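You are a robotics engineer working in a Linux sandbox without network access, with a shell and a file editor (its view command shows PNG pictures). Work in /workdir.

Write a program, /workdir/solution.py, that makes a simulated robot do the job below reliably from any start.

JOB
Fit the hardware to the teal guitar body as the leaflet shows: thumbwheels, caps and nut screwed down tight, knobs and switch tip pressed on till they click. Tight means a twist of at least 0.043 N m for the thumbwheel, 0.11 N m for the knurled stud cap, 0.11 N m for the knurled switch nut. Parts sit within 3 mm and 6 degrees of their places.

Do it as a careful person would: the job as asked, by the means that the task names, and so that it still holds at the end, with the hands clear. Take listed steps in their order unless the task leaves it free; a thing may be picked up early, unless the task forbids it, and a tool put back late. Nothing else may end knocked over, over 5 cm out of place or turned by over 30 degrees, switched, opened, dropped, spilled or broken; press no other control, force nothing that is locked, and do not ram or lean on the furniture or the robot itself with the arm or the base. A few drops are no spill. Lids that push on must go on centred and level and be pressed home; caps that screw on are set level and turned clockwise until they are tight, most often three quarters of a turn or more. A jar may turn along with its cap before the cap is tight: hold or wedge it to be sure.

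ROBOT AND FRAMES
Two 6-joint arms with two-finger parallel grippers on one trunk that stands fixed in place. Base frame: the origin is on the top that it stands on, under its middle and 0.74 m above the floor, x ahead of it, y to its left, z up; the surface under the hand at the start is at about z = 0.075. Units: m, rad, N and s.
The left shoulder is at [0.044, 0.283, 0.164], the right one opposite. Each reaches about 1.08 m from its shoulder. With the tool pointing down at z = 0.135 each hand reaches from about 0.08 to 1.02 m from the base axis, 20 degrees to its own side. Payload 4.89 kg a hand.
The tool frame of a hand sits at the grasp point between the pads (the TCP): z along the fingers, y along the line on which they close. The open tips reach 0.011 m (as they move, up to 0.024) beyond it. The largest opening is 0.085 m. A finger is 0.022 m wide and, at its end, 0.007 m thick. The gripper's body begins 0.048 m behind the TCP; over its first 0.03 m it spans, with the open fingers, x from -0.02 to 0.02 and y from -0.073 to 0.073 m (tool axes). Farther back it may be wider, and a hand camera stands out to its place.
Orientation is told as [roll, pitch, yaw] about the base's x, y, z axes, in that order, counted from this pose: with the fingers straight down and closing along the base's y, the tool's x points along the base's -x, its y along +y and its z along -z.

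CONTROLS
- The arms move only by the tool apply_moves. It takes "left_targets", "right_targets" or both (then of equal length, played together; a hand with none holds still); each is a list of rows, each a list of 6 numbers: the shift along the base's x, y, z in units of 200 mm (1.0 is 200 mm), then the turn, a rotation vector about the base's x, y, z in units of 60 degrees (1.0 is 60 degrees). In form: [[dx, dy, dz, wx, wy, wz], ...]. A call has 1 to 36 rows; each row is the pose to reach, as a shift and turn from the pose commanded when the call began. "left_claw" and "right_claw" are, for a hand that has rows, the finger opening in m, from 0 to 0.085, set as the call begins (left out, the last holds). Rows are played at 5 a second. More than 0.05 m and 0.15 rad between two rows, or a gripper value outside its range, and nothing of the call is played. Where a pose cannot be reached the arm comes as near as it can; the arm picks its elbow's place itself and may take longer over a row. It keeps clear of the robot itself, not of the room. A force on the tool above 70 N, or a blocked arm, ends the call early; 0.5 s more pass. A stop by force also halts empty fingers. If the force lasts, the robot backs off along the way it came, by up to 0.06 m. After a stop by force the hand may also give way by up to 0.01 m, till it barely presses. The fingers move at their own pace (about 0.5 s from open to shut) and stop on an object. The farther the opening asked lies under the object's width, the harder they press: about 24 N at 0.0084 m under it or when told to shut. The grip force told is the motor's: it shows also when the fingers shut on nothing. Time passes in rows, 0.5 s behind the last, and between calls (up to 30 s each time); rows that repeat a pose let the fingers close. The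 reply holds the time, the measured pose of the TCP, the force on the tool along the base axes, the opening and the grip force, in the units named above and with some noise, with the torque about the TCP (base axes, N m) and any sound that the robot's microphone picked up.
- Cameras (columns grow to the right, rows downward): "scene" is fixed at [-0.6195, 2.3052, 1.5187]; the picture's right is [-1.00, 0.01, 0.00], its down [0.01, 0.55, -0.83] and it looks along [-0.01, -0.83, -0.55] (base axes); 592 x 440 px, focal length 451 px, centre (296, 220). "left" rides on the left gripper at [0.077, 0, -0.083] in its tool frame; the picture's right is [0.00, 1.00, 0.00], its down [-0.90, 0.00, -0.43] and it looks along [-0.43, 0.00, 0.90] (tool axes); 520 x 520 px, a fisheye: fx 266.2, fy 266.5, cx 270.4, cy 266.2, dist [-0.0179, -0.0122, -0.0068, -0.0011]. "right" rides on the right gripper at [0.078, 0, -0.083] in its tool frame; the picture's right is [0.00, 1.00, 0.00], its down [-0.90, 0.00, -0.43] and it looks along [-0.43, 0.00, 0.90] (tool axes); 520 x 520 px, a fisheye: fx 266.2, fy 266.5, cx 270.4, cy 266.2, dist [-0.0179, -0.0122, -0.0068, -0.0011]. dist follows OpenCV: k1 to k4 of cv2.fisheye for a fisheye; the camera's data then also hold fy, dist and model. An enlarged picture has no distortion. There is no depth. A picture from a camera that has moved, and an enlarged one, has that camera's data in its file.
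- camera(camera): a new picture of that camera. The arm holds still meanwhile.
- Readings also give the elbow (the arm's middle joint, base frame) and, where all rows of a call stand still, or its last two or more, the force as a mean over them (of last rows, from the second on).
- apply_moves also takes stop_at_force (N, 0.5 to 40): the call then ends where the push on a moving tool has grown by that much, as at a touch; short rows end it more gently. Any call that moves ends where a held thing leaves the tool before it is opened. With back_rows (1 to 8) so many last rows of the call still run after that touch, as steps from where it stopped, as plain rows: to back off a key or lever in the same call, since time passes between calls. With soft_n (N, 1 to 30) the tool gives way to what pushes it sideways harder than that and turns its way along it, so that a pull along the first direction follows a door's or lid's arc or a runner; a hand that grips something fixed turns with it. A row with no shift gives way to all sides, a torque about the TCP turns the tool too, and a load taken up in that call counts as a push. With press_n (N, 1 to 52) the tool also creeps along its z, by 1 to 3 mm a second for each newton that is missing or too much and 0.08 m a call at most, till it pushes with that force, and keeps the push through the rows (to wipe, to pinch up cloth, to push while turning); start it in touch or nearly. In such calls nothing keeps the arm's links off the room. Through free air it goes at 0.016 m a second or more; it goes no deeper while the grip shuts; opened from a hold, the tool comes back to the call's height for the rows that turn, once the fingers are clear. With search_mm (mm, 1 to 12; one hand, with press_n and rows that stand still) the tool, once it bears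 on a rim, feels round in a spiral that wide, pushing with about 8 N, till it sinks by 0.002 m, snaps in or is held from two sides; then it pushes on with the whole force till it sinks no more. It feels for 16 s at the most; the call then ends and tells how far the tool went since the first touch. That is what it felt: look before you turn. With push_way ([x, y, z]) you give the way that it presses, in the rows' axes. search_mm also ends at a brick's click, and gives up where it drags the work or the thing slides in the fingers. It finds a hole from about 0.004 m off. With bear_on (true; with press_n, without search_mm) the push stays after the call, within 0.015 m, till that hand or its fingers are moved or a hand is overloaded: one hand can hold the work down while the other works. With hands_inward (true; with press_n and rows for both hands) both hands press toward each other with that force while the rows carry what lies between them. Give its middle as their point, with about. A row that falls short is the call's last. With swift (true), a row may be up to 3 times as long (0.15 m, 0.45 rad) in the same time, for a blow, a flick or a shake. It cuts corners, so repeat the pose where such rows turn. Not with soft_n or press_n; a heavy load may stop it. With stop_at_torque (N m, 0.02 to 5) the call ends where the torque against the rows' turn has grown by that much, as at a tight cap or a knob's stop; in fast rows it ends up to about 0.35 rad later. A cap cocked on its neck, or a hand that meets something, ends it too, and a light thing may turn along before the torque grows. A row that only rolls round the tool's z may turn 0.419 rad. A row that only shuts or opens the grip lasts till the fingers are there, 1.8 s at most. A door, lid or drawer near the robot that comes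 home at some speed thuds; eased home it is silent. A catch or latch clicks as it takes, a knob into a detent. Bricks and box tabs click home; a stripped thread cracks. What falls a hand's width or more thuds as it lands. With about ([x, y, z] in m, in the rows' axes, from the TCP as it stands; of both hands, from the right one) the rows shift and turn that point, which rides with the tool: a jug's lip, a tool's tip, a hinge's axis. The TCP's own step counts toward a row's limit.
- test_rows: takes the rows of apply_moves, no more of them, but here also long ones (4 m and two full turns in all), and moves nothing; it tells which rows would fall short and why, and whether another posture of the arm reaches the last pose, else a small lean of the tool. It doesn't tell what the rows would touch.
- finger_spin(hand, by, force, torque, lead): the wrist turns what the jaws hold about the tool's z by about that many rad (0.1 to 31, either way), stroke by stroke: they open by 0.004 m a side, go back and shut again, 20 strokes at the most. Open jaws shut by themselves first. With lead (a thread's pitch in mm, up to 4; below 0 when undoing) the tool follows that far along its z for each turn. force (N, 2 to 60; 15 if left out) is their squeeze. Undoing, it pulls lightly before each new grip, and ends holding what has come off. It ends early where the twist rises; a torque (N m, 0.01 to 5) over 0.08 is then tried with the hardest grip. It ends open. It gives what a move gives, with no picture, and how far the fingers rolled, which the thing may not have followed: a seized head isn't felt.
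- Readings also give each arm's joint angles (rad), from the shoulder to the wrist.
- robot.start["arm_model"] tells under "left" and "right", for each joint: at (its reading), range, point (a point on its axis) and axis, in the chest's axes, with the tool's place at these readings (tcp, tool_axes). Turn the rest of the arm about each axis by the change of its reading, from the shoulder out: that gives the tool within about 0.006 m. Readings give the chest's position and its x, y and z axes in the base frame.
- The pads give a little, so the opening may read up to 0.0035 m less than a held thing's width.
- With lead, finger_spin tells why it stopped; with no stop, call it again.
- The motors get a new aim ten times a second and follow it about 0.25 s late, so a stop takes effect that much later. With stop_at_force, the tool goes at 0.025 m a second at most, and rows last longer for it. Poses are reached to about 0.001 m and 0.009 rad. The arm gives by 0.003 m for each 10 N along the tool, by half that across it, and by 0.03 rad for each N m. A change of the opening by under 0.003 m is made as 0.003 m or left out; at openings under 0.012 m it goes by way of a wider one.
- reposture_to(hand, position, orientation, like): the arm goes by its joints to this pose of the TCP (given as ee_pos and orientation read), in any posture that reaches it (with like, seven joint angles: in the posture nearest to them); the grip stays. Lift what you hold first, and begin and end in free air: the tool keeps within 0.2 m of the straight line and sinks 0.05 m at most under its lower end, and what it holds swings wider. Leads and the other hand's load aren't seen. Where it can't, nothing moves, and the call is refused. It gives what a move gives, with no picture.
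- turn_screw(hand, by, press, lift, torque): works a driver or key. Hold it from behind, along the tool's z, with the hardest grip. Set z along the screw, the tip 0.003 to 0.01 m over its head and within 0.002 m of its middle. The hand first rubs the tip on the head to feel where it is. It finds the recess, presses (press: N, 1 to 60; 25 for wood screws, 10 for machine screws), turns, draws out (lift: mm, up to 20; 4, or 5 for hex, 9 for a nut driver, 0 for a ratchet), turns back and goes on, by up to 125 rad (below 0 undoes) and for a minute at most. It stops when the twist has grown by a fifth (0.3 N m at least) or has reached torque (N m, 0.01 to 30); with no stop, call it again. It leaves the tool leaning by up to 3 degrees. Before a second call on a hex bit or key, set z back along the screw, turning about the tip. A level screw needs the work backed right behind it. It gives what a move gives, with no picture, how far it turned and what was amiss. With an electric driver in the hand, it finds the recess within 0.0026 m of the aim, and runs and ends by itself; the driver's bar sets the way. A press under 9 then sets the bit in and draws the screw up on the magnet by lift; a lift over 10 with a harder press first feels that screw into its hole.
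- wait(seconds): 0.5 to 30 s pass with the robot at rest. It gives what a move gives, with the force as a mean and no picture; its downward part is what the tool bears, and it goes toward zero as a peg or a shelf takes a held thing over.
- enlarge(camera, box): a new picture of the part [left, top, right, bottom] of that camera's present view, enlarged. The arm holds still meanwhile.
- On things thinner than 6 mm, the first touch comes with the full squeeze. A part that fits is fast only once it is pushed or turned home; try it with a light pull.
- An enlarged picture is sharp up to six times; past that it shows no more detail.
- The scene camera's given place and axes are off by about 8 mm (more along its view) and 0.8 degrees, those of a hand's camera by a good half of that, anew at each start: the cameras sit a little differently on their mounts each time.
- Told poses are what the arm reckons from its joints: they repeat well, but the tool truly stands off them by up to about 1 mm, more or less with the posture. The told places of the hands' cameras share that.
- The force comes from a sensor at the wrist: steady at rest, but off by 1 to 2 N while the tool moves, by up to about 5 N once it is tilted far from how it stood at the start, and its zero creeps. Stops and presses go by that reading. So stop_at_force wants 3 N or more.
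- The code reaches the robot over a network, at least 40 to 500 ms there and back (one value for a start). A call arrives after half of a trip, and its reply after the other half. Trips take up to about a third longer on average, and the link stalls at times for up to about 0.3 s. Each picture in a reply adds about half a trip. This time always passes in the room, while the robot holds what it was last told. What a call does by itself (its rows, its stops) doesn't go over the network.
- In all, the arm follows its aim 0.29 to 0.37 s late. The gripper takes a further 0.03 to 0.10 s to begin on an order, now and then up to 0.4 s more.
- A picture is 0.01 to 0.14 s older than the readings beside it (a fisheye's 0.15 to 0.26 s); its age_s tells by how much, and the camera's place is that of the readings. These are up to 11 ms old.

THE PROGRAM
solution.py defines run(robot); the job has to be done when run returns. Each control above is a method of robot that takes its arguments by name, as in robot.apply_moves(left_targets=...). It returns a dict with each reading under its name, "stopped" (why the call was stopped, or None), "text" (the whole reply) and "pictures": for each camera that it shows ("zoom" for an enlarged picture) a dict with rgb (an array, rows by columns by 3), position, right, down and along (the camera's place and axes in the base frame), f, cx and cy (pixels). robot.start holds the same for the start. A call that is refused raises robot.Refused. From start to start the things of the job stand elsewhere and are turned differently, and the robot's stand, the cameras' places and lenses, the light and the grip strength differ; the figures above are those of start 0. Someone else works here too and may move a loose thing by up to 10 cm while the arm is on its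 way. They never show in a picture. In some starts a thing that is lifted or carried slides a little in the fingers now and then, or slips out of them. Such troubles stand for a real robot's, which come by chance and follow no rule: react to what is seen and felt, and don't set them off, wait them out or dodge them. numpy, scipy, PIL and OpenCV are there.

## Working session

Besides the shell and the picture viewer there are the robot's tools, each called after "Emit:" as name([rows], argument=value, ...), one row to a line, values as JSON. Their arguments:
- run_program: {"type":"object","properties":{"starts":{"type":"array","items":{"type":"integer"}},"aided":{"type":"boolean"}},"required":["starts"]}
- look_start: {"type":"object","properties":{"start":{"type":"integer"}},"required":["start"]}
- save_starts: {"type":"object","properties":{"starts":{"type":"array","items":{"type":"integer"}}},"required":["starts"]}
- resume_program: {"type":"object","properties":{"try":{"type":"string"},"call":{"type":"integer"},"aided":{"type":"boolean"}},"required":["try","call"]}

Start 0 reads:
time: 0.0
left_ee_pos: [0.5104, 0.2339, 0.3234]
left_orientation: [0.0, 0.0, 0.002]
left_wrist_force: [0.0, 0.0, 0.0]
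left_ft_torque: [0.0, 0.0, 0.0]
left_finger_gap: 0.0852
left_grasp_force: 0.0
left_joint angles: [0.113, -0.052, 0.0, 1.682, 1.628, 1.571, 0.115]
left_elbow: [0.0368, 0.4159, 0.5881]
right_ee_pos: [0.609, -0.3086, 0.2899]
right_orientation: [0.002, 0.0, 0.0]
right_wrist_force: [0.0, 0.0, 0.0]
right_ft_torque: [0.0, 0.0, 0.0]
right_finger_gap: 0.0852
right_grasp_force: 0.1
right_joint angles: [-0.044, 0.131, 0.0, 1.578, 1.709, 1.569, -0.042]
right_elbow: [0.1159, -0.415, 0.5851]
chest position: [0.0, -0.0002, 0.164]
chest axes: [[1.0, 0.0004, 0.0], [-0.0004, 1.0, 0.0], [0.0, 0.0, 1.0]]
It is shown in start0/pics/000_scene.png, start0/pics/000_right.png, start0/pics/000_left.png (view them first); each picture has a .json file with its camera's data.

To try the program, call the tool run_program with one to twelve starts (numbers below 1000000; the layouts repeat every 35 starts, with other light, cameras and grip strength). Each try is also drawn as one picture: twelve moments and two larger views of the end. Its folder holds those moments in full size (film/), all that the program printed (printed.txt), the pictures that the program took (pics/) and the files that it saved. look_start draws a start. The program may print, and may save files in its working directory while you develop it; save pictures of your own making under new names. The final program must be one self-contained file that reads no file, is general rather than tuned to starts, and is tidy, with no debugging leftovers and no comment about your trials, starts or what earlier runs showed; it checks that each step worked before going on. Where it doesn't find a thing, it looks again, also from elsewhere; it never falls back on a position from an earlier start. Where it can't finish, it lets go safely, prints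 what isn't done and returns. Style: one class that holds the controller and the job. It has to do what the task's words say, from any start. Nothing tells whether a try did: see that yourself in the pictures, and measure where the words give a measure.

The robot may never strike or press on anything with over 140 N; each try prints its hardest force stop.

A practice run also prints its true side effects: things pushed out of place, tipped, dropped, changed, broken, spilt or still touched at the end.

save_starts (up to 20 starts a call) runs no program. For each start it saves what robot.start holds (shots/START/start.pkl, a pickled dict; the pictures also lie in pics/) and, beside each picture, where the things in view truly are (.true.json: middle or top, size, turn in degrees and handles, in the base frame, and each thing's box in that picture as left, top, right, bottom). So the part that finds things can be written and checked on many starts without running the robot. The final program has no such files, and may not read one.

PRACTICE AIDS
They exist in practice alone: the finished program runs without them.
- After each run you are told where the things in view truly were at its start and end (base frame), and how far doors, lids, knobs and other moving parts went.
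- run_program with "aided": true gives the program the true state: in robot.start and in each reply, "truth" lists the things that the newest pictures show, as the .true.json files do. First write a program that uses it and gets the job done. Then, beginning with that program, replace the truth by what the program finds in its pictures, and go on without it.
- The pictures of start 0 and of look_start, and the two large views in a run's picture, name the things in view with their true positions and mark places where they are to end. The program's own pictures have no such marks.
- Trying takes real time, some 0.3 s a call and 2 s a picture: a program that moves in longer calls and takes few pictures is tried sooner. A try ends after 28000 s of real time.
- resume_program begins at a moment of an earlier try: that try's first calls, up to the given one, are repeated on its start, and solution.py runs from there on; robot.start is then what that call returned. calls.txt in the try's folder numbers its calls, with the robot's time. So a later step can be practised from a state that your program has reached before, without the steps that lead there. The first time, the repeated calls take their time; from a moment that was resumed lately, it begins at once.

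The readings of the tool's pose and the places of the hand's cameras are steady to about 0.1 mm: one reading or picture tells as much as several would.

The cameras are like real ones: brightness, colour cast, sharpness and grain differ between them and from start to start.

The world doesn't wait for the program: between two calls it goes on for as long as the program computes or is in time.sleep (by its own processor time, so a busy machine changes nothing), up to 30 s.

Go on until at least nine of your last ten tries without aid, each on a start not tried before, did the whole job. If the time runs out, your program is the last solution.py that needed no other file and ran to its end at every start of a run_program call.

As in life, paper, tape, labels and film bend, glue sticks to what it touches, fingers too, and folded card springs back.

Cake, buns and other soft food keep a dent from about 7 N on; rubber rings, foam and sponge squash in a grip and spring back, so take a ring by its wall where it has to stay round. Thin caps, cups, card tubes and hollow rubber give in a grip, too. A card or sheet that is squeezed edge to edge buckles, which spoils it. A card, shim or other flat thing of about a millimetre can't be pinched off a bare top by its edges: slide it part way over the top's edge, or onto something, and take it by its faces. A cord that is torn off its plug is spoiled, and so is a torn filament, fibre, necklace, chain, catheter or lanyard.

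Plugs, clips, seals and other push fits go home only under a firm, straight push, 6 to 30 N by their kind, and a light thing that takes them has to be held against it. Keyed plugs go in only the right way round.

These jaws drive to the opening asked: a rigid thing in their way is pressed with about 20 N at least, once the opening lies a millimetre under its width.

```bash
cd /workdir; ls -laR . | head -50; cat start0/pics/*.json; nproc; free -g; python3 -V
```

```text
.:
total 16
drwxr-xr-x  4 agent agent 4096 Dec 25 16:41 .
drwxr-xr-x 22 root  root  4096 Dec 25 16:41 ..
drwxr-xr-x  2 agent agent 4096 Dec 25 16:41 pics
drwxr-xr-x  3 agent agent 4096 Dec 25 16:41 start0

./pics:
total 8
drwxr-xr-x 2 agent agent 4096 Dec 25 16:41 .
drwxr-xr-x 4 agent agent 4096 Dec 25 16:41 ..

./start0:
total 12
drwxr-xr-x 3 agent agent 4096 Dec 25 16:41 .
drwxr-xr-x 4 agent agent 4096 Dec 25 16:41 ..
drwxr-xr-x 2 agent agent 4096 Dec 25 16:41 pics

./start0/pics:
total 1236
drwxr-xr-x 2 agent agent   4096 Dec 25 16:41 .
drwxr-xr-x 3 agent agent   4096 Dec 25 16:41 ..
-rw-r--r-- 1 agent agent    272 Jan  1  1970 000_left.json
-rw-r--r-- 1 agent agent 432843 Jan  1  1970 000_left.png
-rw-r--r-- 1 agent agent    273 Jan  1  1970 000_right.json
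-rw-r--r-- 1 agent agent 354788 Jan  1  1970 000_right.png
-rw-r--r-- 1 agent agent    199 Jan  1  1970 000_scene.json
-rw-r--r-- 1 agent agent 454124 Jan  1  1970 000_scene.png
{"position": [0.4339, 0.2338, 0.4067], "right": [-0.0007, 1.0, -0.0], "down": [0.9031, 0.0006, 0.4296], "along": [0.4296, 0.0003, -0.9031], "f": 266.2, "cx": 270.4, "cy": 266.2, "fy": 266.5, "dist": [-0.0179, -0.0122, -0.0068, -0.0011], "model": "fisheye", "age_s": 0.223}{"position": [0.5317, -0.3091, 0.3723], "right": [0.0014, 1.0, 0.0006], "down": [0.9023, -0.0015, 0.4311], "along": [0.4311, -0.0, -0.9023], "f": 266.2, "cx": 270.4, "cy": 266.2, "fy": 266.5, "dist": [-0.0179, -0.0122, -0.0068, -0.0011], "model": "fisheye", "age_s": 0.258}{"position": [-0.6195, 2.3052, 1.5187], "right": [-0.9999, 0.0147, 0.0], "down": [0.0081, 0.5525, -0.8335], "along": [-0.0122, -0.8334, -0.5526], "f": 451.3, "cx": 296.0, "cy": 220.0, "age_s": 0.032}2
               total        used        free      shared  buff/cache   available
Mem:               3           0           3           0           0           3
Swap:              0           0           0
Python 3.13.15
```

View /workdir/start0/pics/000_scene.png

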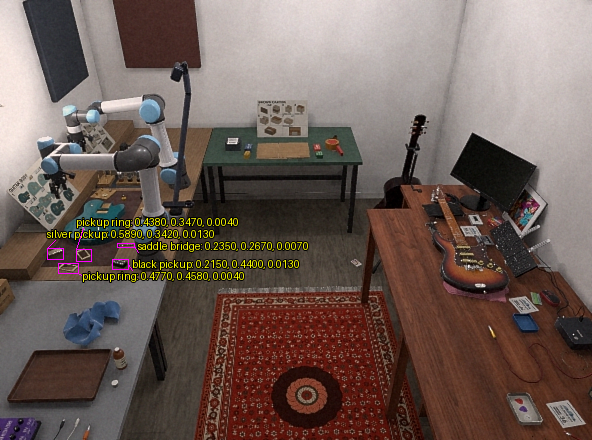

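View /workdir/start0/pics/000_right.png

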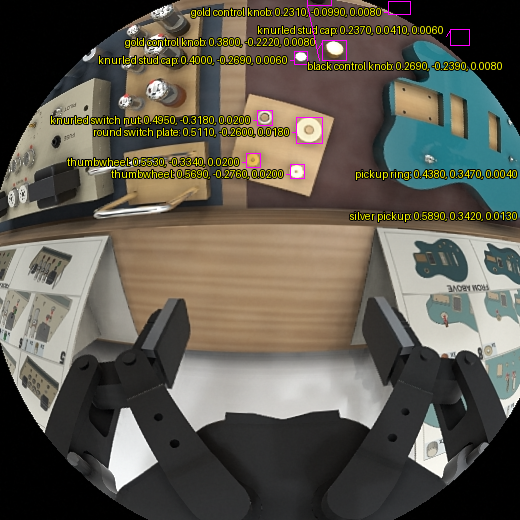

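View /workdir/start0/pics/000_left.png

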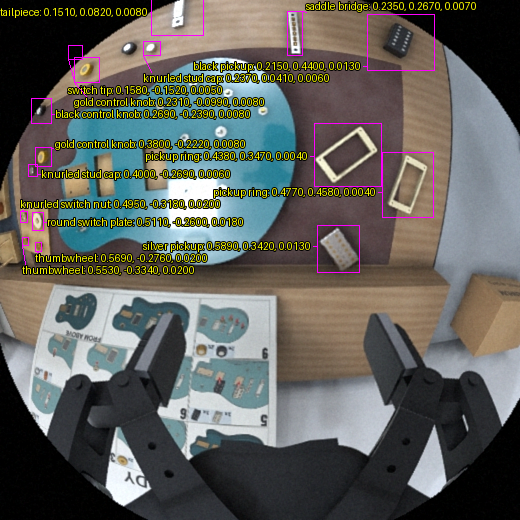

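Emit:
save_starts(starts=[0,1,2,3,4,5,6,7,8,9,10,11,12,13,14,15,16,17,18,19])

```text
shots/0: start.pkl, pics/000_scene.true.json, pics/000_right.true.json, pics/000_left.true.json
shots/1: start.pkl, pics/000_scene.true.json, pics/000_right.true.json, pics/000_left.true.json
shots/2: start.pkl, pics/000_scene.true.json, pics/000_right.true.json, pics/000_left.true.json
shots/3: start.pkl, pics/000_scene.true.json, pics/000_right.true.json, pics/000_left.true.json
shots/4: start.pkl, pics/000_scene.true.json, pics/000_right.true.json, pics/000_left.true.json
shots/5: start.pkl, pics/000_scene.true.json, pics/000_right.true.json, pics/000_left.true.json
shots/6: start.pkl, pics/000_scene.true.json, pics/000_right.true.json, pics/000_left.true.json
shots/7: start.pkl, pics/000_scene.true.json, pics/000_right.true.json, pics/000_left.true.json
shots/8: start.pkl, pics/000_scene.true.json, pics/000_right.true.json, pics/000_left.true.json
shots/9: start.pkl, pics/000_scene.true.json, pics/000_right.true.json, pics/000_left.true.json
shots/10: start.pkl, pics/000_scene.true.json, pics/000_right.true.json, pics/000_left.true.json
shots/11: start.pkl, pics/000_scene.true.json, pics/000_right.true.json, pics/000_left.true.json
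shots/12: start.pkl, pics/000_scene.true.json, pics/000_right.true.json, pics/000_left.true.json
shots/13: start.pkl, pics/000_scene.true.json, pics/000_right.true.json, pics/000_left.true.json
shots/14: start.pkl, pics/000_scene.true.json, pics/000_right.true.json, pics/000_left.true.json
shots/15: start.pkl, pics/000_scene.true.json, pics/000_right.true.json, pics/000_left.true.json
shots/16: start.pkl, pics/000_scene.true.json, pics/000_right.true.json, pics/000_left.true.json
shots/17: start.pkl, pics/000_scene.true.json, pics/000_right.true.json, pics/000_left.true.json
shots/18: start.pkl, pics/000_scene.true.json, pics/000_right.true.json, pics/000_left.true.json
shots/19: start.pkl, pics/000_scene.true.json, pics/000_right.true.json, pics/000_left.true.json
```

Emit:
look_start(start=1)

```text
time: 0.0
left_ee_pos: [0.5567, 0.0698, 0.309]
left_orientation: [0.0, 0.0, 0.0]
left_wrist_force: [0.0, 0.0, 0.0]
left_ft_torque: [0.0, 0.0, 0.0]
left_finger_gap: 0.0851
left_grasp_force: 0.1
left_joint angles: [0.393, 0.241, 0.0, 1.395, 1.637, 1.571, 0.393]
left_elbow: [0.1511, 0.375, 0.5769]
right_ee_pos: [0.5453, -0.3384, 0.36]
right_orientation: [0.0, 0.0, 0.002]
right_wrist_force: [0.0, 0.0, 0.0]
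right_ft_torque: [0.0, 0.0, 0.0]
right_finger_gap: 0.0851
right_grasp_force: 0.0
right_joint angles: [-0.11, -0.044, 0.0, 1.58, 1.536, 1.571, -0.11]
right_elbow: [0.0428, -0.4111, 0.5889]
chest position: [0.0001, -0.0, 0.1641]
chest axes: [[1.0, 0.0004, 0.0], [-0.0004, 1.0, 0.0], [0.0, 0.0, 1.0]]
pictures: runs/002_start1/pics/000_scene.png, runs/002_start1/pics/000_right.png, runs/002_start1/pics/000_left.png
```

```bash
cd /workdir; ls -R shots/0 runs; cat shots/0/pics/*.true.json; python3 -c "
import pickle
s=pickle.load(open('shots/0/start.pkl','rb'))
for k,v in s.items():
    if k=='pictures':
        for c,p in v.items(): print(c,{a:(b if a!='rgb' else b.shape) for a,b in p.items()})
    else: print(repr(k),':',v)
"; pip list 2>/dev/null
```

```text
runs:
002_start1

runs/002_start1:
pics

runs/002_start1/pics:
000_left.json
000_left.png
000_right.json
000_right.png
000_scene.json
000_scene.png

shots/0:
pics
start.pkl

shots/0/pics:
000_left.json
000_left.png
000_left.true.json
000_right.json
000_right.png
000_right.true.json
000_scene.json
000_scene.png
000_scene.true.json
{"time_s": 0.0, "things": [{"name": "black pickup", "centre": [0.215, 0.44, 0.013], "size": [0.036, 0.068, 0.025], "yaw": 68.0, "tilt": 0, "foot_top_z": [0.0, 0.025], "box": [367, 14, 434, 70]}, {"name": "pickup ring", "centre": [0.477, 0.458, 0.004], "size": [0.046, 0.09, 0.008], "yaw": 74.0, "tilt": 0, "foot_top_z": [0.0, 0.008], "box": [382, 152, 433, 217]}, {"name": "silver pickup", "centre": [0.589, 0.342, 0.013], "size": [0.036, 0.068, 0.025], "yaw": 129.0, "tilt": 0, "foot_top_z": [0.0, 0.025], "box": [317, 225, 359, 272]}, {"name": "pickup ring", "centre": [0.438, 0.347, 0.004], "size": [0.046, 0.09, 0.008], "yaw": -140.0, "tilt": 0, "foot_top_z": [0.0, 0.008], "box": [314, 123, 381,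 186]}, {"name": "saddle bridge", "centre": [0.235, 0.267, 0.007], "size": [0.013, 0.088, 0.013], "yaw": -88.0, "tilt": 0, "foot_top_z": [0.0, 0.013], "box": [287, 11, 302, 55]}, {"name": "tailpiece", "centre": [0.151, 0.082, 0.008], "size": [0.018, 0.102, 0.015], "yaw": 93.0, "tilt": 0, "foot_top_z": [0.0, 0.015], "box": [151, -12, 203, 35]}, {"name": "round switch plate", "centre": [0.511, -0.26, 0.018], "size": [0.034, 0.034, 0.002], "yaw": -105.0, "tilt": 0, "foot_top_z": [0.017, 0.019], "box": [32, 212, 43, 230]}, {"name": "thumbwheel", "centre": [0.569, -0.276, 0.02], "size": [0.018, 0.018, 0.005], "yaw": -105.0, "tilt": 0, "foot_top_z": [0.017, 0.022], "box": [35, 242, 41, 251]}, {"name": "knurled stud cap", "centre": [0.4, -0.269, 0.006], "size": [0.016, 0.016, 0.012], "yaw": 9.0, "tilt": 0, "foot_top_z": [0.0, 0.012], "box": [28, 164, 37, 176]}, {"name": "thumbwheel", "centre": [0.553, -0.334, 0.02], "size": [0.018, 0.018, 0.005], "yaw": -105.0, "tilt": 0, "foot_top_z": [0.017, 0.022], "box": [22, 237, 28, 245]}, {"name": "knurled stud cap", "centre": [0.237, 0.041, 0.006], "size": [0.016, 0.016, 0.012], "yaw": -17.0, "tilt": 0, "foot_top_z": [0.0, 0.012], "box": [143, 41, 160, 55]}, {"name": "knurled switch nut", "centre": [0.495, -0.318, 0.02], "size": [0.019, 0.019, 0.006], "yaw": -105.0, "tilt": 0, "foot_top_z": [0.017, 0.023], "box": [20, 211, 27, 222]}, {"name": "switch tip", "centre": [0.158, -0.152, 0.005], "size": [0.01, 0.01, 0.015], "yaw": 130.0, "tilt": 90, "foot_top_z": [0.0, 0.01], "box": [68, 45, 82, 59]}, {"name": "gold control knob", "centre": [0.38, -0.222, 0.008], "size": [0.025, 0.025, 0.016], "yaw": -37.0, "tilt": 0, "foot_top_z": [0.0, 0.016], "box": [35, 147, 51, 166]}, {"name": "gold control knob", "centre": [0.231, -0.099, 0.008], "size":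 [0.025, 0.025, 0.016], "yaw": -31.0, "tilt": 0, "foot_top_z": [0.0, 0.016], "box": [74, 57, 99, 82]}, {"name": "black control knob", "centre": [0.269, -0.239, 0.008], "size": [0.025, 0.025, 0.016], "yaw": 102.0, "tilt": 0, "foot_top_z": [0.0, 0.016], "box": [31, 98, 51, 123]}]}{"time_s": 0.0, "things": [{"name": "black pickup", "centre": [0.215, 0.44, 0.013], "size": [0.036, 0.068, 0.025], "yaw": 68.0, "tilt": 0, "foot_top_z": [0.0, 0.025]}, {"name": "pickup ring", "centre": [0.477, 0.458, 0.004], "size": [0.046, 0.09, 0.008], "yaw": 74.0, "tilt": 0, "foot_top_z": [0.0, 0.008]}, {"name": "silver pickup", "centre": [0.589, 0.342, 0.013], "size": [0.036, 0.068, 0.025], "yaw": 129.0, "tilt": 0, "foot_top_z": [0.0, 0.025], "box": [531, 201, 547, 237]}, {"name": "pickup ring", "centre": [0.438, 0.347, 0.004], "size": [0.046, 0.09, 0.008], "yaw": -140.0, "tilt": 0, "foot_top_z": [0.0, 0.008], "box": [535, 165, 544, 181]}, {"name": "saddle bridge", "centre": [0.235, 0.267, 0.007], "size": [0.013, 0.088, 0.013], "yaw": -88.0, "tilt": 0, "foot_top_z": [0.0, 0.013]}, {"name": "tailpiece", "centre": [0.151, 0.082, 0.008], "size": [0.018, 0.102, 0.015], "yaw": 93.0, "tilt": 0, "foot_top_z": [0.0, 0.015]}, {"name": "round switch plate", "centre": [0.511, -0.26, 0.018], "size": [0.034, 0.034, 0.002], "yaw": -105.0, "tilt": 0, "foot_top_z": [0.017, 0.019], "box": [296, 117, 322, 143]}, {"name": "thumbwheel", "centre": [0.569, -0.276, 0.02], "size": [0.018, 0.018, 0.005], "yaw": -105.0, "tilt": 0, "foot_top_z": [0.017, 0.022], "box": [290, 164, 304, 178]}, {"name": "knurled stud cap", "centre": [0.4, -0.269, 0.006], "size": [0.016, 0.016, 0.012], "yaw": 9.0, "tilt": 0, "foot_top_z": [0.0, 0.012], "box": [294, 51, 307, 64]}, {"name": "thumbwheel", "centre": [0.553, -0.334, 0.02], "size":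 [0.018, 0.018, 0.005], "yaw": -105.0, "tilt": 0, "foot_top_z": [0.017, 0.022], "box": [246, 153, 260, 167]}, {"name": "knurled stud cap", "centre": [0.237, 0.041, 0.006], "size": [0.016, 0.016, 0.012], "yaw": -17.0, "tilt": 0, "foot_top_z": [0.0, 0.012], "box": [450, 29, 469, 45]}, {"name": "knurled switch nut", "centre": [0.495, -0.318, 0.02], "size": [0.019, 0.019, 0.006], "yaw": -105.0, "tilt": 0, "foot_top_z": [0.017, 0.023], "box": [257, 110, 272, 125]}, {"name": "switch tip", "centre": [0.158, -0.152, 0.005], "size": [0.01, 0.01, 0.015], "yaw": 130.0, "tilt": 90, "foot_top_z": [0.0, 0.01]}, {"name": "gold control knob", "centre": [0.38, -0.222, 0.008], "size": [0.025, 0.025, 0.016], "yaw": -37.0, "tilt": 0, "foot_top_z": [0.0, 0.016], "box": [322, 40, 346, 60]}, {"name": "gold control knob", "centre": [0.231, -0.099, 0.008], "size": [0.025, 0.025, 0.016], "yaw": -31.0, "tilt": 0, "foot_top_z": [0.0, 0.016], "box": [388, 1, 410, 14]}, {"name": "black control knob", "centre": [0.269, -0.239, 0.008], "size": [0.025, 0.025, 0.016], "yaw": 102.0, "tilt": 0, "foot_top_z": [0.0, 0.016], "box": [307, -10, 331, 5]}]}{"time_s": 0.0, "things": [{"name": "black pickup", "centre": [0.215, 0.44, 0.013], "size": [0.036, 0.068, 0.025], "yaw": 68.0, "tilt": 0, "foot_top_z": [0.0, 0.025], "box": [112, 259, 128, 269]}, {"name": "pickup ring", "centre": [0.477, 0.458, 0.004], "size": [0.046, 0.09, 0.008], "yaw": 74.0, "tilt": 0, "foot_top_z": [0.0, 0.008], "box": [58, 263, 78, 273]}, {"name": "silver pickup", "centre": [0.589, 0.342, 0.013], "size": [0.036, 0.068, 0.025], "yaw": 129.0, "tilt": 0, "foot_top_z": [0.0, 0.025], "box": [47, 248, 63, 259]}, {"name": "pickup ring", "centre": [0.438, 0.347, 0.004], "size": [0.046, 0.09, 0.008], "yaw": -140.0, "tilt": 0, "foot_top_z": [0.0, 0.008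], "box": [76, 249, 91, 261]}, {"name": "saddle bridge", "centre": [0.235, 0.267, 0.007], "size": [0.013, 0.088, 0.013], "yaw": -88.0, "tilt": 0, "foot_top_z": [0.0, 0.013], "box": [117, 243, 134, 247]}, {"name": "tailpiece", "centre": [0.151, 0.082, 0.008], "size": [0.018, 0.102, 0.015], "yaw": 93.0, "tilt": 0, "foot_top_z": [0.0, 0.015]}, {"name": "round switch plate", "centre": [0.511, -0.26, 0.018], "size": [0.034, 0.034, 0.002], "yaw": -105.0, "tilt": 0, "foot_top_z": [0.017, 0.019]}, {"name": "thumbwheel", "centre": [0.569, -0.276, 0.02], "size": [0.018, 0.018, 0.005], "yaw": -105.0, "tilt": 0, "foot_top_z": [0.017, 0.022]}, {"name": "knurled stud cap", "centre": [0.4, -0.269, 0.006], "size": [0.016, 0.016, 0.012], "yaw": 9.0, "tilt": 0, "foot_top_z": [0.0, 0.012]}, {"name": "thumbwheel", "centre": [0.553, -0.334, 0.02], "size": [0.018, 0.018, 0.005], "yaw": -105.0, "tilt": 0, "foot_top_z": [0.017, 0.022]}, {"name": "knurled stud cap", "centre": [0.237, 0.041, 0.006], "size": [0.016, 0.016, 0.012], "yaw": -17.0, "tilt": 0, "foot_top_z": [0.0, 0.012]}, {"name": "knurled switch nut", "centre": [0.495, -0.318, 0.02], "size": [0.019, 0.019, 0.006], "yaw": -105.0, "tilt": 0, "foot_top_z": [0.017, 0.023]}, {"name": "switch tip", "centre": [0.158, -0.152, 0.005], "size": [0.01, 0.01, 0.015], "yaw": 130.0, "tilt": 90, "foot_top_z": [0.0, 0.01]}, {"name": "gold control knob", "centre": [0.38, -0.222, 0.008], "size": [0.025, 0.025, 0.016], "yaw": -37.0, "tilt": 0, "foot_top_z": [0.0, 0.016]}, {"name": "gold control knob", "centre": [0.231, -0.099, 0.008], "size": [0.025, 0.025, 0.016], "yaw": -31.0, "tilt": 0, "foot_top_z": [0.0, 0.016]}, {"name": "black control knob", "centre": [0.269, -0.239, 0.008], "size": [0.025, 0.025, 0.016], "yaw": 102.0, "tilt": 0, "foot_top_z": [0.0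, 0.016]}]}'stopped' : None
'text' : time: 0.0
left_ee_pos: [0.5104, 0.2339, 0.3234]
left_orientation: [0.0, 0.0, 0.002]
left_wrist_force: [0.0, 0.0, 0.0]
left_ft_torque: [0.0, 0.0, 0.0]
left_finger_gap: 0.0852
left_grasp_force: 0.0
left_joint angles: [0.113, -0.052, 0.0, 1.682, 1.628, 1.571, 0.115]
left_elbow: [0.0368, 0.4159, 0.5881]
right_ee_pos: [0.609, -0.3086, 0.2899]
right_orientation: [0.002, 0.0, 0.0]
right_wrist_force: [0.0, 0.0, 0.0]
right_ft_torque: [0.0, 0.0, 0.0]
right_finger_gap: 0.0852
right_grasp_force: 0.1
right_joint angles: [-0.044, 0.131, 0.0, 1.578, 1.709, 1.569, -0.042]
right_elbow: [0.1159, -0.415, 0.5851]
chest position: [0.0, -0.0002, 0.164]
chest axes: [[1.0, 0.0004, 0.0], [-0.0004, 1.0, 0.0], [0.0, 0.0, 1.0]]
'time' : 0.0
'left_ee_pos' : [0.5104, 0.2339, 0.3234]
'left_orientation' : [0.0, 0.0, 0.002]
'left_wrist_force' : [0.0, 0.0, 0.0]
'left_ft_torque' : [0.0, 0.0, 0.0]
'left_finger_gap' : 0.0852
'left_grasp_force' : 0.0
'left_joint angles' : [0.113, -0.052, 0.0, 1.682, 1.628, 1.571, 0.115]
'left_elbow' : [0.0368, 0.4159, 0.5881]
'right_ee_pos' : [0.609, -0.3086, 0.2899]
'right_orientation' : [0.002, 0.0, 0.0]
'right_wrist_force' : [0.0, 0.0, 0.0]
'right_ft_torque' : [0.0, 0.0, 0.0]
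'right_finger_gap' : 0.0852
'right_grasp_force' : 0.1
'right_joint angles' : [-0.044, 0.131, 0.0, 1.578, 1.709, 1.569, -0.042]
'right_elbow' : [0.1159, -0.415, 0.5851]
'chest position' : [0.0, -0.0002, 0.164]
'chest axes' : [[1.0, 0.0004, 0.0], [-0.0004, 1.0, 0.0], [0.0, 0.0, 1.0]]
scene {'position': array([-0.6195,  2.3052,  1.5187]), 'right': array([-0.9999,  0.0147,  0.    ]), 'down': array([ 0.0081,  0.5525, -0.8335]), 'along': array([-0.0122, -0.8334, -0.5526]), 'f': 451.3, 'cx': 296.0, 'cy': 220.0, 'age_s': 0.032, 'rgb': (440, 592, 3)}
right {'position': array([ 0.5317, -0.3091,  0.3723]), 'right': array([1.4e-03, 1.0e+00, 6.0e-04]), 'down': array([ 0.9023, -0.0015,  0.4311]), 'along': array([ 0.4311, -0.    , -0.9023]), 'f': 266.2, 'cx': 270.4, 'cy': 266.2, 'fy': 266.5, 'dist': array([-0.0179, -0.0122, -0.0068, -0.0011]), 'model': 'fisheye', 'age_s': 0.258, 'rgb': (520, 520, 3)}
left {'position': array([0.4339, 0.2338, 0.4067]), 'right': array([-7.e-04,  1.e+00, -0.e+00]), 'down': array([9.031e-01, 6.000e-04, 4.296e-01]), 'along': array([ 4.296e-01,  3.000e-04, -9.031e-01]), 'f': 266.2, 'cx': 270.4, 'cy': 266.2, 'fy': 266.5, 'dist': array([-0.0179, -0.0122, -0.0068, -0.0011]), 'model': 'fisheye', 'age_s': 0.223, 'rgb': (520, 520, 3)}
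'arm_model' : {'left': {'at': [0.11397, -0.05236, 0.0, 1.68215, 1.62874, 1.57132, 0.11502], 'range': [[-2.96706, 2.96706], [-1.65806, 1.95477], [0.0, 0.0], [0.03491, 2.86234], [-1.15192, 4.76475], [-2.96706, 2.96706], [-3.05433, 3.05433]], 'point': [[0.06, 0.42, 0.0], [0.0443, 0.2829, 0.0], [0.0443, 0.2829, 0.0], [0.0371, 0.4156, 0.4245], [0.4259, 0.3711, 0.4014], [0.4114, 0.2449, 0.4014], [0.5107, 0.2336, 0.3013]], 'axis': [[0.0, 0.0, -1.0], [0.1136, 0.9935, 0.0], [0.0, 0.0, 0.0], [0.1136, 0.9935, 0.0], [-0.1136, -0.9935, 0.0], [0.9935, -0.1136, -0.0009], [0.0008, -0.0006, 1.0]], 'slides': [False, False, False, False, False, False, False], 'tcp': [0.5106, 0.2337, 0.1592], 'tool_axes': [[-1.0, -0.001, 0.0008], [-0.001, 1.0, 0.0006], [-0.0008, 0.0006, -1.0]]}, 'right': {'at': [-0.04294, 0.1302, 0.0, 1.5776, 1.70833, 1.56923, -0.04171], 'range': [[-2.96706, 2.96706], [-1.65806, 1.95477], [0.0, 0.0], [0.03491, 2.86234], [-1.15192, 4.76475], [-2.96706, 2.96706], [-3.05433, 3.05433]], 'point': [[0.06, -0.42, 0.0], [0.0659, -0.2821, 0.0], [0.0659, -0.2821, 0.0], [0.1154, -0.4154, 0.4214], [0.5034, -0.432, 0.3679], [0.5088, -0.3051, 0.3679], [0.6088, -0.3093, 0.2679]], 'axis': [[0.0, 0.0, 1.0], [0.0429, 0.9991, 0.0], [0.0, 0.0, 0.0], [0.0429, 0.9991, 0.0], [-0.0429, -0.9991, 0.0], [-0.9991, 0.0429, -0.0004], [0.0005, 0.0015, -1.0]], 'slides': [False, False, False, False, False, False, False], 'tcp': [0.6089, -0.3091, 0.1259], 'tool_axes': [[-1.0, 0.0011, -0.0005], [0.0011, 1.0, 0.0015], [0.0005, 0.0015, -1.0]]}}
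```

View /workdir/runs/002_start1/pics/000_left.png

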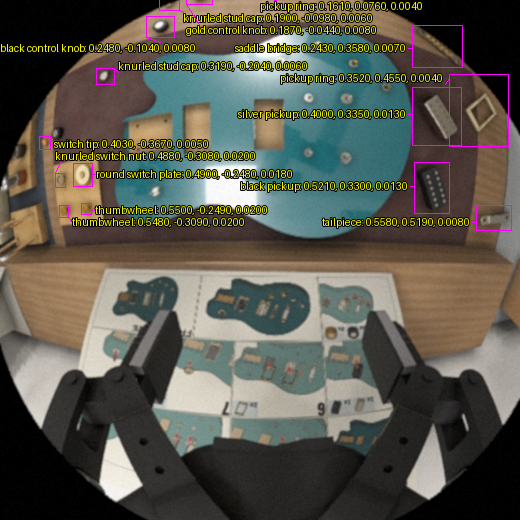

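View /workdir/runs/002_start1/pics/000_right.png

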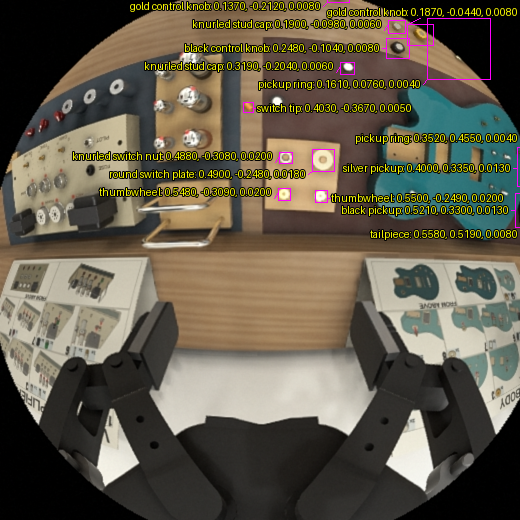

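```bash
mkdir -p /workdir/dev; cd /workdir; cat > dev/base.py <<'EOF'
import numpy as np, cv2, pickle, time
from scipy.spatial.transform import Rotation as Rot
R0=np.diag([-1.,1.,-1.])
def rpy2R(o): return Rot.from_euler('xyz',o).as_matrix()@R0
def Rz(a): return Rot.from_rotvec([0,0,a]).as_matrix()
def Ry(a): return Rot.from_rotvec([0,a,0]).as_matrix()
def Rx(a): return Rot.from_rotvec([a,0,0]).as_matrix()
class B:
    def __init__(s,robot):
        s.r=robot; s.last=robot.start
        s.p={h:np.array(robot.start[h+'_ee_pos']) for h in('left','right')}
        s.R={h:rpy2R(robot.start[h+'_orientation']) for h in('left','right')}
        s.n=0
    def go(s,h,p=None,R=None,claw=None,step=0.045,astep=0.14,hold=0,**kw):
        p0,Rr=s.p[h],s.R[h]
        p=p0 if p is None else np.array(p,float); R=Rr if R is None else R
        d=p-p0; w=Rot.from_matrix(R@Rr.T).as_rotvec()
        n=max(1,int(np.ceil(max(np.linalg.norm(d)/step,np.linalg.norm(w)/astep))))
        rows=[list(d*k/n/0.2)+list(w*k/n/(np.pi/3)) for k in range(1,n+1)]
        rows+= [rows[-1]]*hold
        a={h+'_targets':[[float(x) for x in r] for r in rows]}
        if claw is not None:a[h+'_claw']=claw
        s.last=s.r.apply_moves(**a,**kw)
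        if s.last['stopped']:
            print('STOP',s.last['stopped'])
            s.p[h]=np.array(s.last[h+'_ee_pos']); s.R[h]=rpy2R(s.last[h+'_orientation'])
        else: s.p[h],s.R[h]=p,R
        return s.last
    def save(s,name,rep):
        pickle.dump(rep,open(name+'.pkl','wb'))
        for c,p in rep['pictures'].items():
            cv2.imwrite(f'{name}_{c}.png',p['rgb'][:,:,::-1])
EOF
cat dev/base.py > solution.py; cat >> solution.py <<'EOF'
def run(robot):
    b=B(robot)
    r=b.go('left',[0.60,0.05,0.36],Ry(-0.5)@R0)
    print(r['text']); print(r.keys(), r['pictures'].keys())
    r=robot.camera(camera='left'); b.save('a',r); print(r['text'])
    r=robot.enlarge(camera='left',box=[100,0,440,340]); b.save('b',r); print(r['text'],{k:v for k,v in r['pictures']['zoom'].items() if k!='rgb'},r['pictures']['zoom']['rgb'].shape)
    r=robot.enlarge(camera='scene',box=[0,140,140,280]); b.save('c',r)
    r=b.go('left',[0.45,0.05,0.25],R0)
    r=robot.camera(camera='left'); b.save('d',r)
    r=robot.enlarge(camera='left',box=[100,50,440,300]); b.save('e',r); print(r['text'],{k:v for k,v in r['pictures']['zoom'].items() if k!='rgb'},r['pictures']['zoom']['rgb'].shape)
    print(r.get('truth'))
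EOF
```

```text
(no output)
```

Emit:
run_program(starts=[0], aided=true)

```text
start 0: the program ran to its end; ended at 6 s after 7 calls; force stops 0; side effects: none; picture: runs/003_start0/film.png
truly, at the start (base frame, m): black pickup middle [0.215, 0.44, 0.013], turned 68.0 degrees; pickup ring middle [0.477, 0.458, 0.004], turned 74.0 degrees; silver pickup middle [0.589, 0.342, 0.013], turned 129.0 degrees; pickup ring middle [0.438, 0.347, 0.004], turned -140.0 degrees; saddle bridge middle [0.235, 0.267, 0.007], turned -88.0 degrees; tailpiece middle [0.151, 0.082, 0.008], turned 93.0 degrees; round switch plate middle [0.511, -0.26, 0.018], turned -105.0 degrees; thumbwheel middle [0.569, -0.276, 0.02], turned -105.0 degrees; knurled stud cap middle [0.4, -0.269, 0.006], turned 9.0 degrees; thumbwheel middle [0.553, -0.334, 0.02], turned -105.0 degrees; knurled stud cap middle [0.237, 0.041, 0.006], turned -17.0 degrees; knurled switch nut middle [0.495, -0.318, 0.02], turned -105.0 degrees; switch tip middle [0.158, -0.152, 0.005], turned 130.0 degrees; gold control knob middle [0.38, -0.222, 0.008], turned -37.0 degrees; gold control knob middle [0.231, -0.099, 0.008], turned -31.0 degrees; black control knob middle [0.269, -0.239, 0.008], turned 102.0 degrees
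truly, at the end (base frame, m): black pickup middle [0.215, 0.44, 0.013], turned 68.0 degrees; pickup ring middle [0.477, 0.458, 0.004], turned 74.0 degrees; silver pickup middle [0.589, 0.342, 0.013], turned 129.0 degrees; pickup ring middle [0.438, 0.347, 0.004], turned -140.0 degrees; saddle bridge middle [0.235, 0.267, 0.007], turned -88.0 degrees; tailpiece middle [0.151, 0.082, 0.008], turned 93.0 degrees; round switch plate middle [0.511, -0.26, 0.018], turned -105.0 degrees; thumbwheel middle [0.569, -0.276, 0.02], turned -105.0 degrees; knurled stud cap middle [0.4, -0.269, 0.006], turned 9.0 degrees; thumbwheel middle [0.553, -0.334, 0.02], turned -105.0 degrees; knurled stud cap middle [0.237, 0.041, 0.006], turned -17.0 degrees; knurled switch nut middle [0.495, -0.318, 0.02], turned -105.0 degrees; switch tip middle [0.158, -0.152, 0.005], turned 130.0 degrees; gold control knob middle [0.38, -0.222, 0.008], turned -37.0 degrees; gold control knob middle [0.231, -0.099, 0.008], turned -31.0 degrees; black control knob middle [0.269, -0.239, 0.008], turned 102.0 degrees
5,  1.    , -0.0043]), 'down': array([ 0.903 , -0.0031,  0.4295]), 'along': array([ 0.4295, -0.0063, -0.903 ]), 'f': 219.9, 'cx': 260.9, 'cy': 408.8, 'age_s': 0.23} (520, 520, 3)
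[{'name': 'black pickup', 'centre': [0.215, 0.44, 0.013], 'size': [0.036, 0.068, 0.025], 'yaw': 68.0, 'tilt': 0, 'foot_top_z': [0.0, 0.025]}, {'name': 'pickup ring', 'centre': [0.477, 0.458, 0.004], 'size': [0.046, 0.09, 0.008], 'yaw': 74.0, 'tilt': 0, 'foot_top_z': [0.0, 0.008]}, {'name': 'silver pickup', 'centre': [0.589, 0.342, 0.013], 'size': [0.036, 0.068, 0.025], 'yaw': 129.0, 'tilt': 0, 'foot_top_z': [0.0, 0.025]}, {'name': 'pickup ring', 'centre': [0.438, 0.347, 0.004], 'size': [0.046, 0.09, 0.008], 'yaw': -140.0, 'tilt': 0, 'foot_top_z': [0.0, 0.008]}, {'name': 'saddle bridge', 'centre': [0.235, 0.267, 0.007], 'size': [0.013, 0.088, 0.013], 'yaw': -88.0, 'tilt': 0, 'foot_top_z': [0.0, 0.013]}, {'name': 'tailpiece', 'centre': [0.151, 0.082, 0.008], 'size': [0.018, 0.102, 0.015], 'yaw': 93.0, 'tilt': 0, 'foot_top_z': [0.0, 0.015]}, {'name': 'round switch plate', 'centre': [0.511, -0.26, 0.018], 'size': [0.034, 0.034, 0.002], 'yaw': -105.0, 'tilt': 0, 'foot_top_z': [0.017, 0.019]}, {'name': 'thumbwheel', 'centre': [0.569, -0.276, 0.02], 'size': [0.018, 0.018, 0.005], 'yaw': -105.0, 'tilt': 0, 'foot_top_z': [0.017, 0.022]}, {'name': 'knurled stud cap', 'centre': [0.4, -0.269, 0.006], 'size': [0.016, 0.016, 0.012], 'yaw': 9.0, 'tilt': 0, 'foot_top_z': [0.0, 0.012]}, {'name': 'thumbwheel', 'centre': [0.553, -0.334, 0.02], 'size': [0.018, 0.018, 0.005], 'yaw': -105.0, 'tilt': 0, 'foot_top_z': [0.017, 0.022]}, {'name': 'knurled stud cap', 'centre': [0.237, 0.041, 0.006], 'size': [0.016, 0.016, 0.012], 'yaw': -17.0, 'tilt': 0, 'foot_top_z': [0.0, 0.012]}, {'name': 'knurled switch nut', 'centre': [0.495, -0.318, 0.02], 'size': [0.019, 0.019, 0.006], 'yaw': -105.0, 'tilt': 0, 'foot_top_z': [0.017, 0.023]}, {'name': 'switch tip', 'centre': [0.158, -0.152, 0.005], 'size': [0.01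, 0.01, 0.015], 'yaw': 130.0, 'tilt': 90, 'foot_top_z': [0.0, 0.01]}, {'name': 'gold control knob', 'centre': [0.38, -0.222, 0.008], 'size': [0.025, 0.025, 0.016], 'yaw': -37.0, 'tilt': 0, 'foot_top_z': [0.0, 0.016]}, {'name': 'gold control knob', 'centre': [0.231, -0.099, 0.008], 'size': [0.025, 0.025, 0.016], 'yaw': -31.0, 'tilt': 0, 'foot_top_z': [0.0, 0.016]}, {'name': 'black control knob', 'centre': [0.269, -0.239, 0.008], 'size': [0.025, 0.025, 0.016], 'yaw': 102.0, 'tilt': 0, 'foot_top_z': [0.0, 0.016]}]
```

```bash
cd /workdir; ls -R runs/003_start0; cat runs/003_start0/calls.txt; head -c 3500 runs/003_start0/printed.txt
```

```text
runs/003_start0:
a.pkl
a_left.png
b.pkl
b_zoom.png
c.pkl
c_zoom.png
calls.txt
d.pkl
d_left.png
e.pkl
e_zoom.png
film
film.png
pics
printed.txt
solution.py

runs/003_start0/film:
00_0s.png
01_0s.png
02_0s.png
03_5s.png
04_5s.png
05_5s.png
06_5s.png
07_5s.png
08_5s.png
09_6s.png
10_6s.png
11_6s.png

runs/003_start0/pics:
000_left.json
000_left.png
000_right.json
000_right.png
000_scene.json
000_scene.png
002_left.json
002_left.png
003_zoom.json
003_zoom.png
004_zoom.json
004_zoom.png
006_left.json
006_left.png
008_zoom.json
008_zoom.png
1 1.9 s apply_moves
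2 2.1 s camera
3 2.5 s enlarge
4 2.8 s enlarge
5 5.0 s apply_moves
6 5.2 s camera
7 5.5 s enlarge
time: 1.9
left_ee_pos: [0.6001, 0.0495, 0.3603]
left_orientation: [0.0, -0.497, -0.003]
left_wrist_force: [-0.3, 0.2, -0.6]
left_ft_torque: [0.01, -0.08, -0.04]
left_finger_gap: 0.0852
left_grasp_force: 0.1
left_joint angles: [0.476, 0.162, 0.0, 1.546, 2.157, 1.791, 0.422]
left_elbow: [0.1181, 0.3821, 0.583]
right_ee_pos: [0.6089, -0.3088, 0.2899]
right_orientation: [0.002, 0.0, -0.001]
right_wrist_force: [-0.1, -0.2, -0.2]
right_ft_torque: [0.02, -0.02, -0.01]
right_finger_gap: 0.0852
right_grasp_force: 0.0
right_joint angles: [-0.042, 0.131, 0.0, 1.578, 1.709, 1.569, -0.042]
right_elbow: [0.1159, -0.415, 0.5851]
left joints allow a turn about the tool's z of: [3.491, -2.618]
chest position: [0.0, -0.0002, 0.164]
chest axes: [[1.0, -0.0001, 0.0], [0.0001, 1.0, 0.0], [0.0, 0.0, 1.0]]
dict_keys(['stopped', 'text', 'time', 'left_ee_pos', 'left_orientation', 'left_wrist_force', 'left_ft_torque', 'left_finger_gap', 'left_grasp_force', 'left_joint angles', 'left_elbow', 'right_ee_pos', 'right_orientation', 'right_wrist_force', 'right_ft_torque', 'right_finger_gap', 'right_grasp_force', 'right_joint angles', 'right_elbow', "left joints allow a turn about the tool's z of", 'chest position', 'chest axes', 'truth', 'pictures']) dict_keys([])
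taken
0.46 times; it has an f, cx and cy of its own {'position': array([0.4931, 0.0499, 0.3964]), 'right': array([ 0.0048,  1.    , -0.0018]), 'down': array([ 0.5867, -0.0014,  0.8098]), 'along': array([ 0.8098, -0.005 , -0.5867]), 'f': 121.2, 'cx': 259.8, 'cy': 259.8, 'age_s': 0.241} (520, 520, 3)
0.83 times; it has an f, cx and cy of its own {'position': array([0.3734, 0.0509, 0.3338]), 'right': array([ 0.0055,  1.    , -0.0043]), 'down': array([ 0.903 , -0.0031,  0.4295]), 'along': array([ 0.4295, -0.0063, -0.903 ]), 'f': 219.9, 'cx': 260.9, 'cy': 408.8, 'age_s': 0.23} (520, 520, 3)
[{'name': 'black pickup', 'centre': [0.215, 0.44, 0.013], 'size': [0.036, 0.068, 0.025], 'yaw': 68.0, 'tilt': 0, 'foot_top_z': [0.0, 0.025]}, {'name': 'pickup ring', 'centre': [0.477, 0.458, 0.004], 'size': [0.046, 0.09, 0.008], 'yaw': 74.0, 'tilt': 0, 'foot_top_z': [0.0, 0.008]}, {'name': 'silver pickup', 'centre': [0.589, 0.342, 0.013], 'size': [0.036, 0.068, 0.025], 'yaw': 129.0, 'tilt': 0, 'foot_top_z': [0.0, 0.025]}, {'name': 'pickup ring', 'centre': [0.438, 0.347, 0.004], 'size': [0.046, 0.09, 0.008], 'yaw': -140.0, 'tilt': 0, 'foot_top_z': [0.0, 0.008]}, {'name': 'saddle bridge', 'centre': [0.235, 0.267, 0.007], 'size': [0.013, 0.088, 0.013], 'yaw': -88.0, 'tilt': 0, 'foot_top_z': [0.0, 0.013]}, {'name': 'tailpiece', 'centre': [0.151, 0.082, 0.008], 'size': [0.018, 0.102, 0.015], 'yaw': 93.0, 'tilt': 0, 'foot_top_z': [0.0, 0.015]}, {'name': 'round switch plate', 'centre': [0.511, -0.26, 0.018], 'size': [0.034, 0.034, 0.002], 'yaw': -105.0, 'tilt': 0, 'foot_top_z': [0.017, 0.019]}, {'name': 'thumbwheel', 'centre': [0.569, -0.276, 0.02], 'size': [0.018, 0.018, 0.005], 'yaw': -105.0, 'tilt': 0, 'foot_top_z': [0.017, 0.022]}, {'name': 'knurled stud cap', 'centre': [0.4, -0.269, 0.006],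 'size': [0.016, 0.016, 0.012], 'yaw': 9.0, 'tilt': 0, 'foot_top_z': [0.0, 0.012]}, {'name': 'thumbwheel', 'centre': [0.553, -0.334, 0.02], 'size': [0.018, 0.018, 0.005], 'yaw': -105.0, 'tilt': 0, 'foot_top_z': [0.017, 0.022]}, {'name': 'knurled stud cap', 'centre': [0.237, 0.041, 0.006], 'size': [0.016, 0.016, 0.012], 'yaw': -17.0, 'tilt': 0, 'foot_top_z': [0.0, 0.012]}, {'name': 'knurled switch nut', 'centre': [0.495, -0.318, 0.02], 'size': 
```

View /workdir/runs/003_start0/film.png

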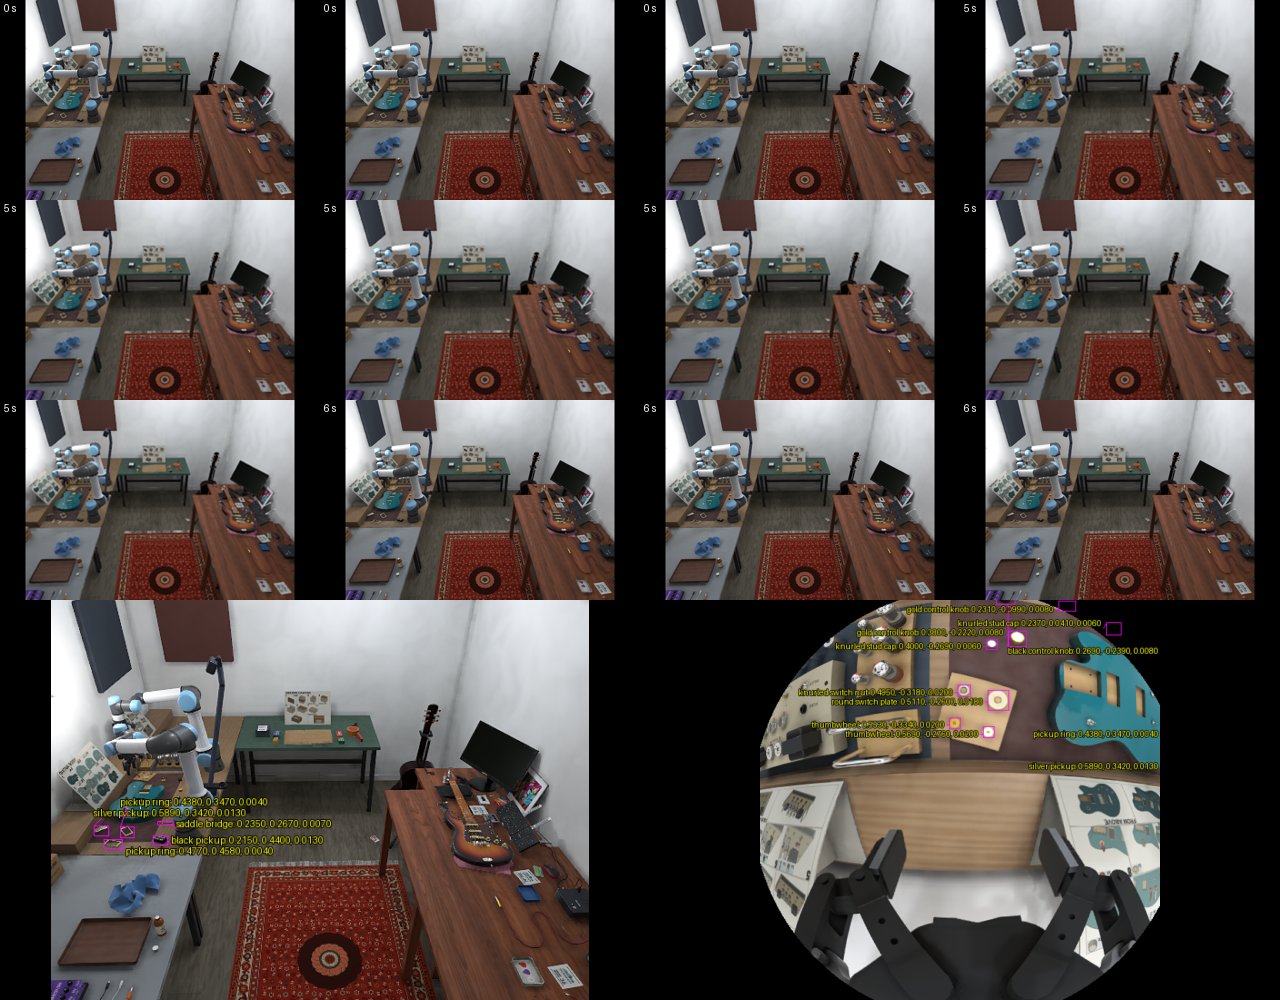

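```bash
cd /workdir; cat > dev/mont.py <<'EOF'
import sys,cv2,numpy as np
def mont(out,files,cols=2,rot=False,size=None):
    ims=[cv2.imread(f) if isinstance(f,str) else f for f in files]
    if rot: ims=[i[::-1,::-1] for i in ims]
    if size: ims=[cv2.resize(i,(size,int(size*i.shape[0]/i.shape[1])),interpolation=cv2.INTER_CUBIC if size>i.shape[1] else cv2.INTER_AREA) for i in ims]
    H=max(i.shape[0] for i in ims);W=max(i.shape[1] for i in ims)
    rows=(len(ims)+cols-1)//cols
    M=np.zeros((rows*H,cols*W,3),np.uint8)
    for k,i in enumerate(ims): M[k//cols*H:k//cols*H+i.shape[0],k%cols*W:k%cols*W+i.shape[1]]=i
    cv2.imwrite(out,M)
if __name__=='__main__':
    a=sys.argv[1:];kw={}
    while a[0].startswith('-'):
        o=a.pop(0)
        if o=='-r':kw['rot']=True
        elif o=='-c':kw['cols']=int(a.pop(0))
        elif o=='-s':kw['size']=int(a.pop(0))
    mont(a[0],a[1:],**kw)
EOF
cd runs/003_start0; python3 ../../dev/mont.py -r -c 3 /workdir/pics/m.png a_left.png b_zoom.png c_zoom.png d_left.png e_zoom.png
```

```text
(no output)
```

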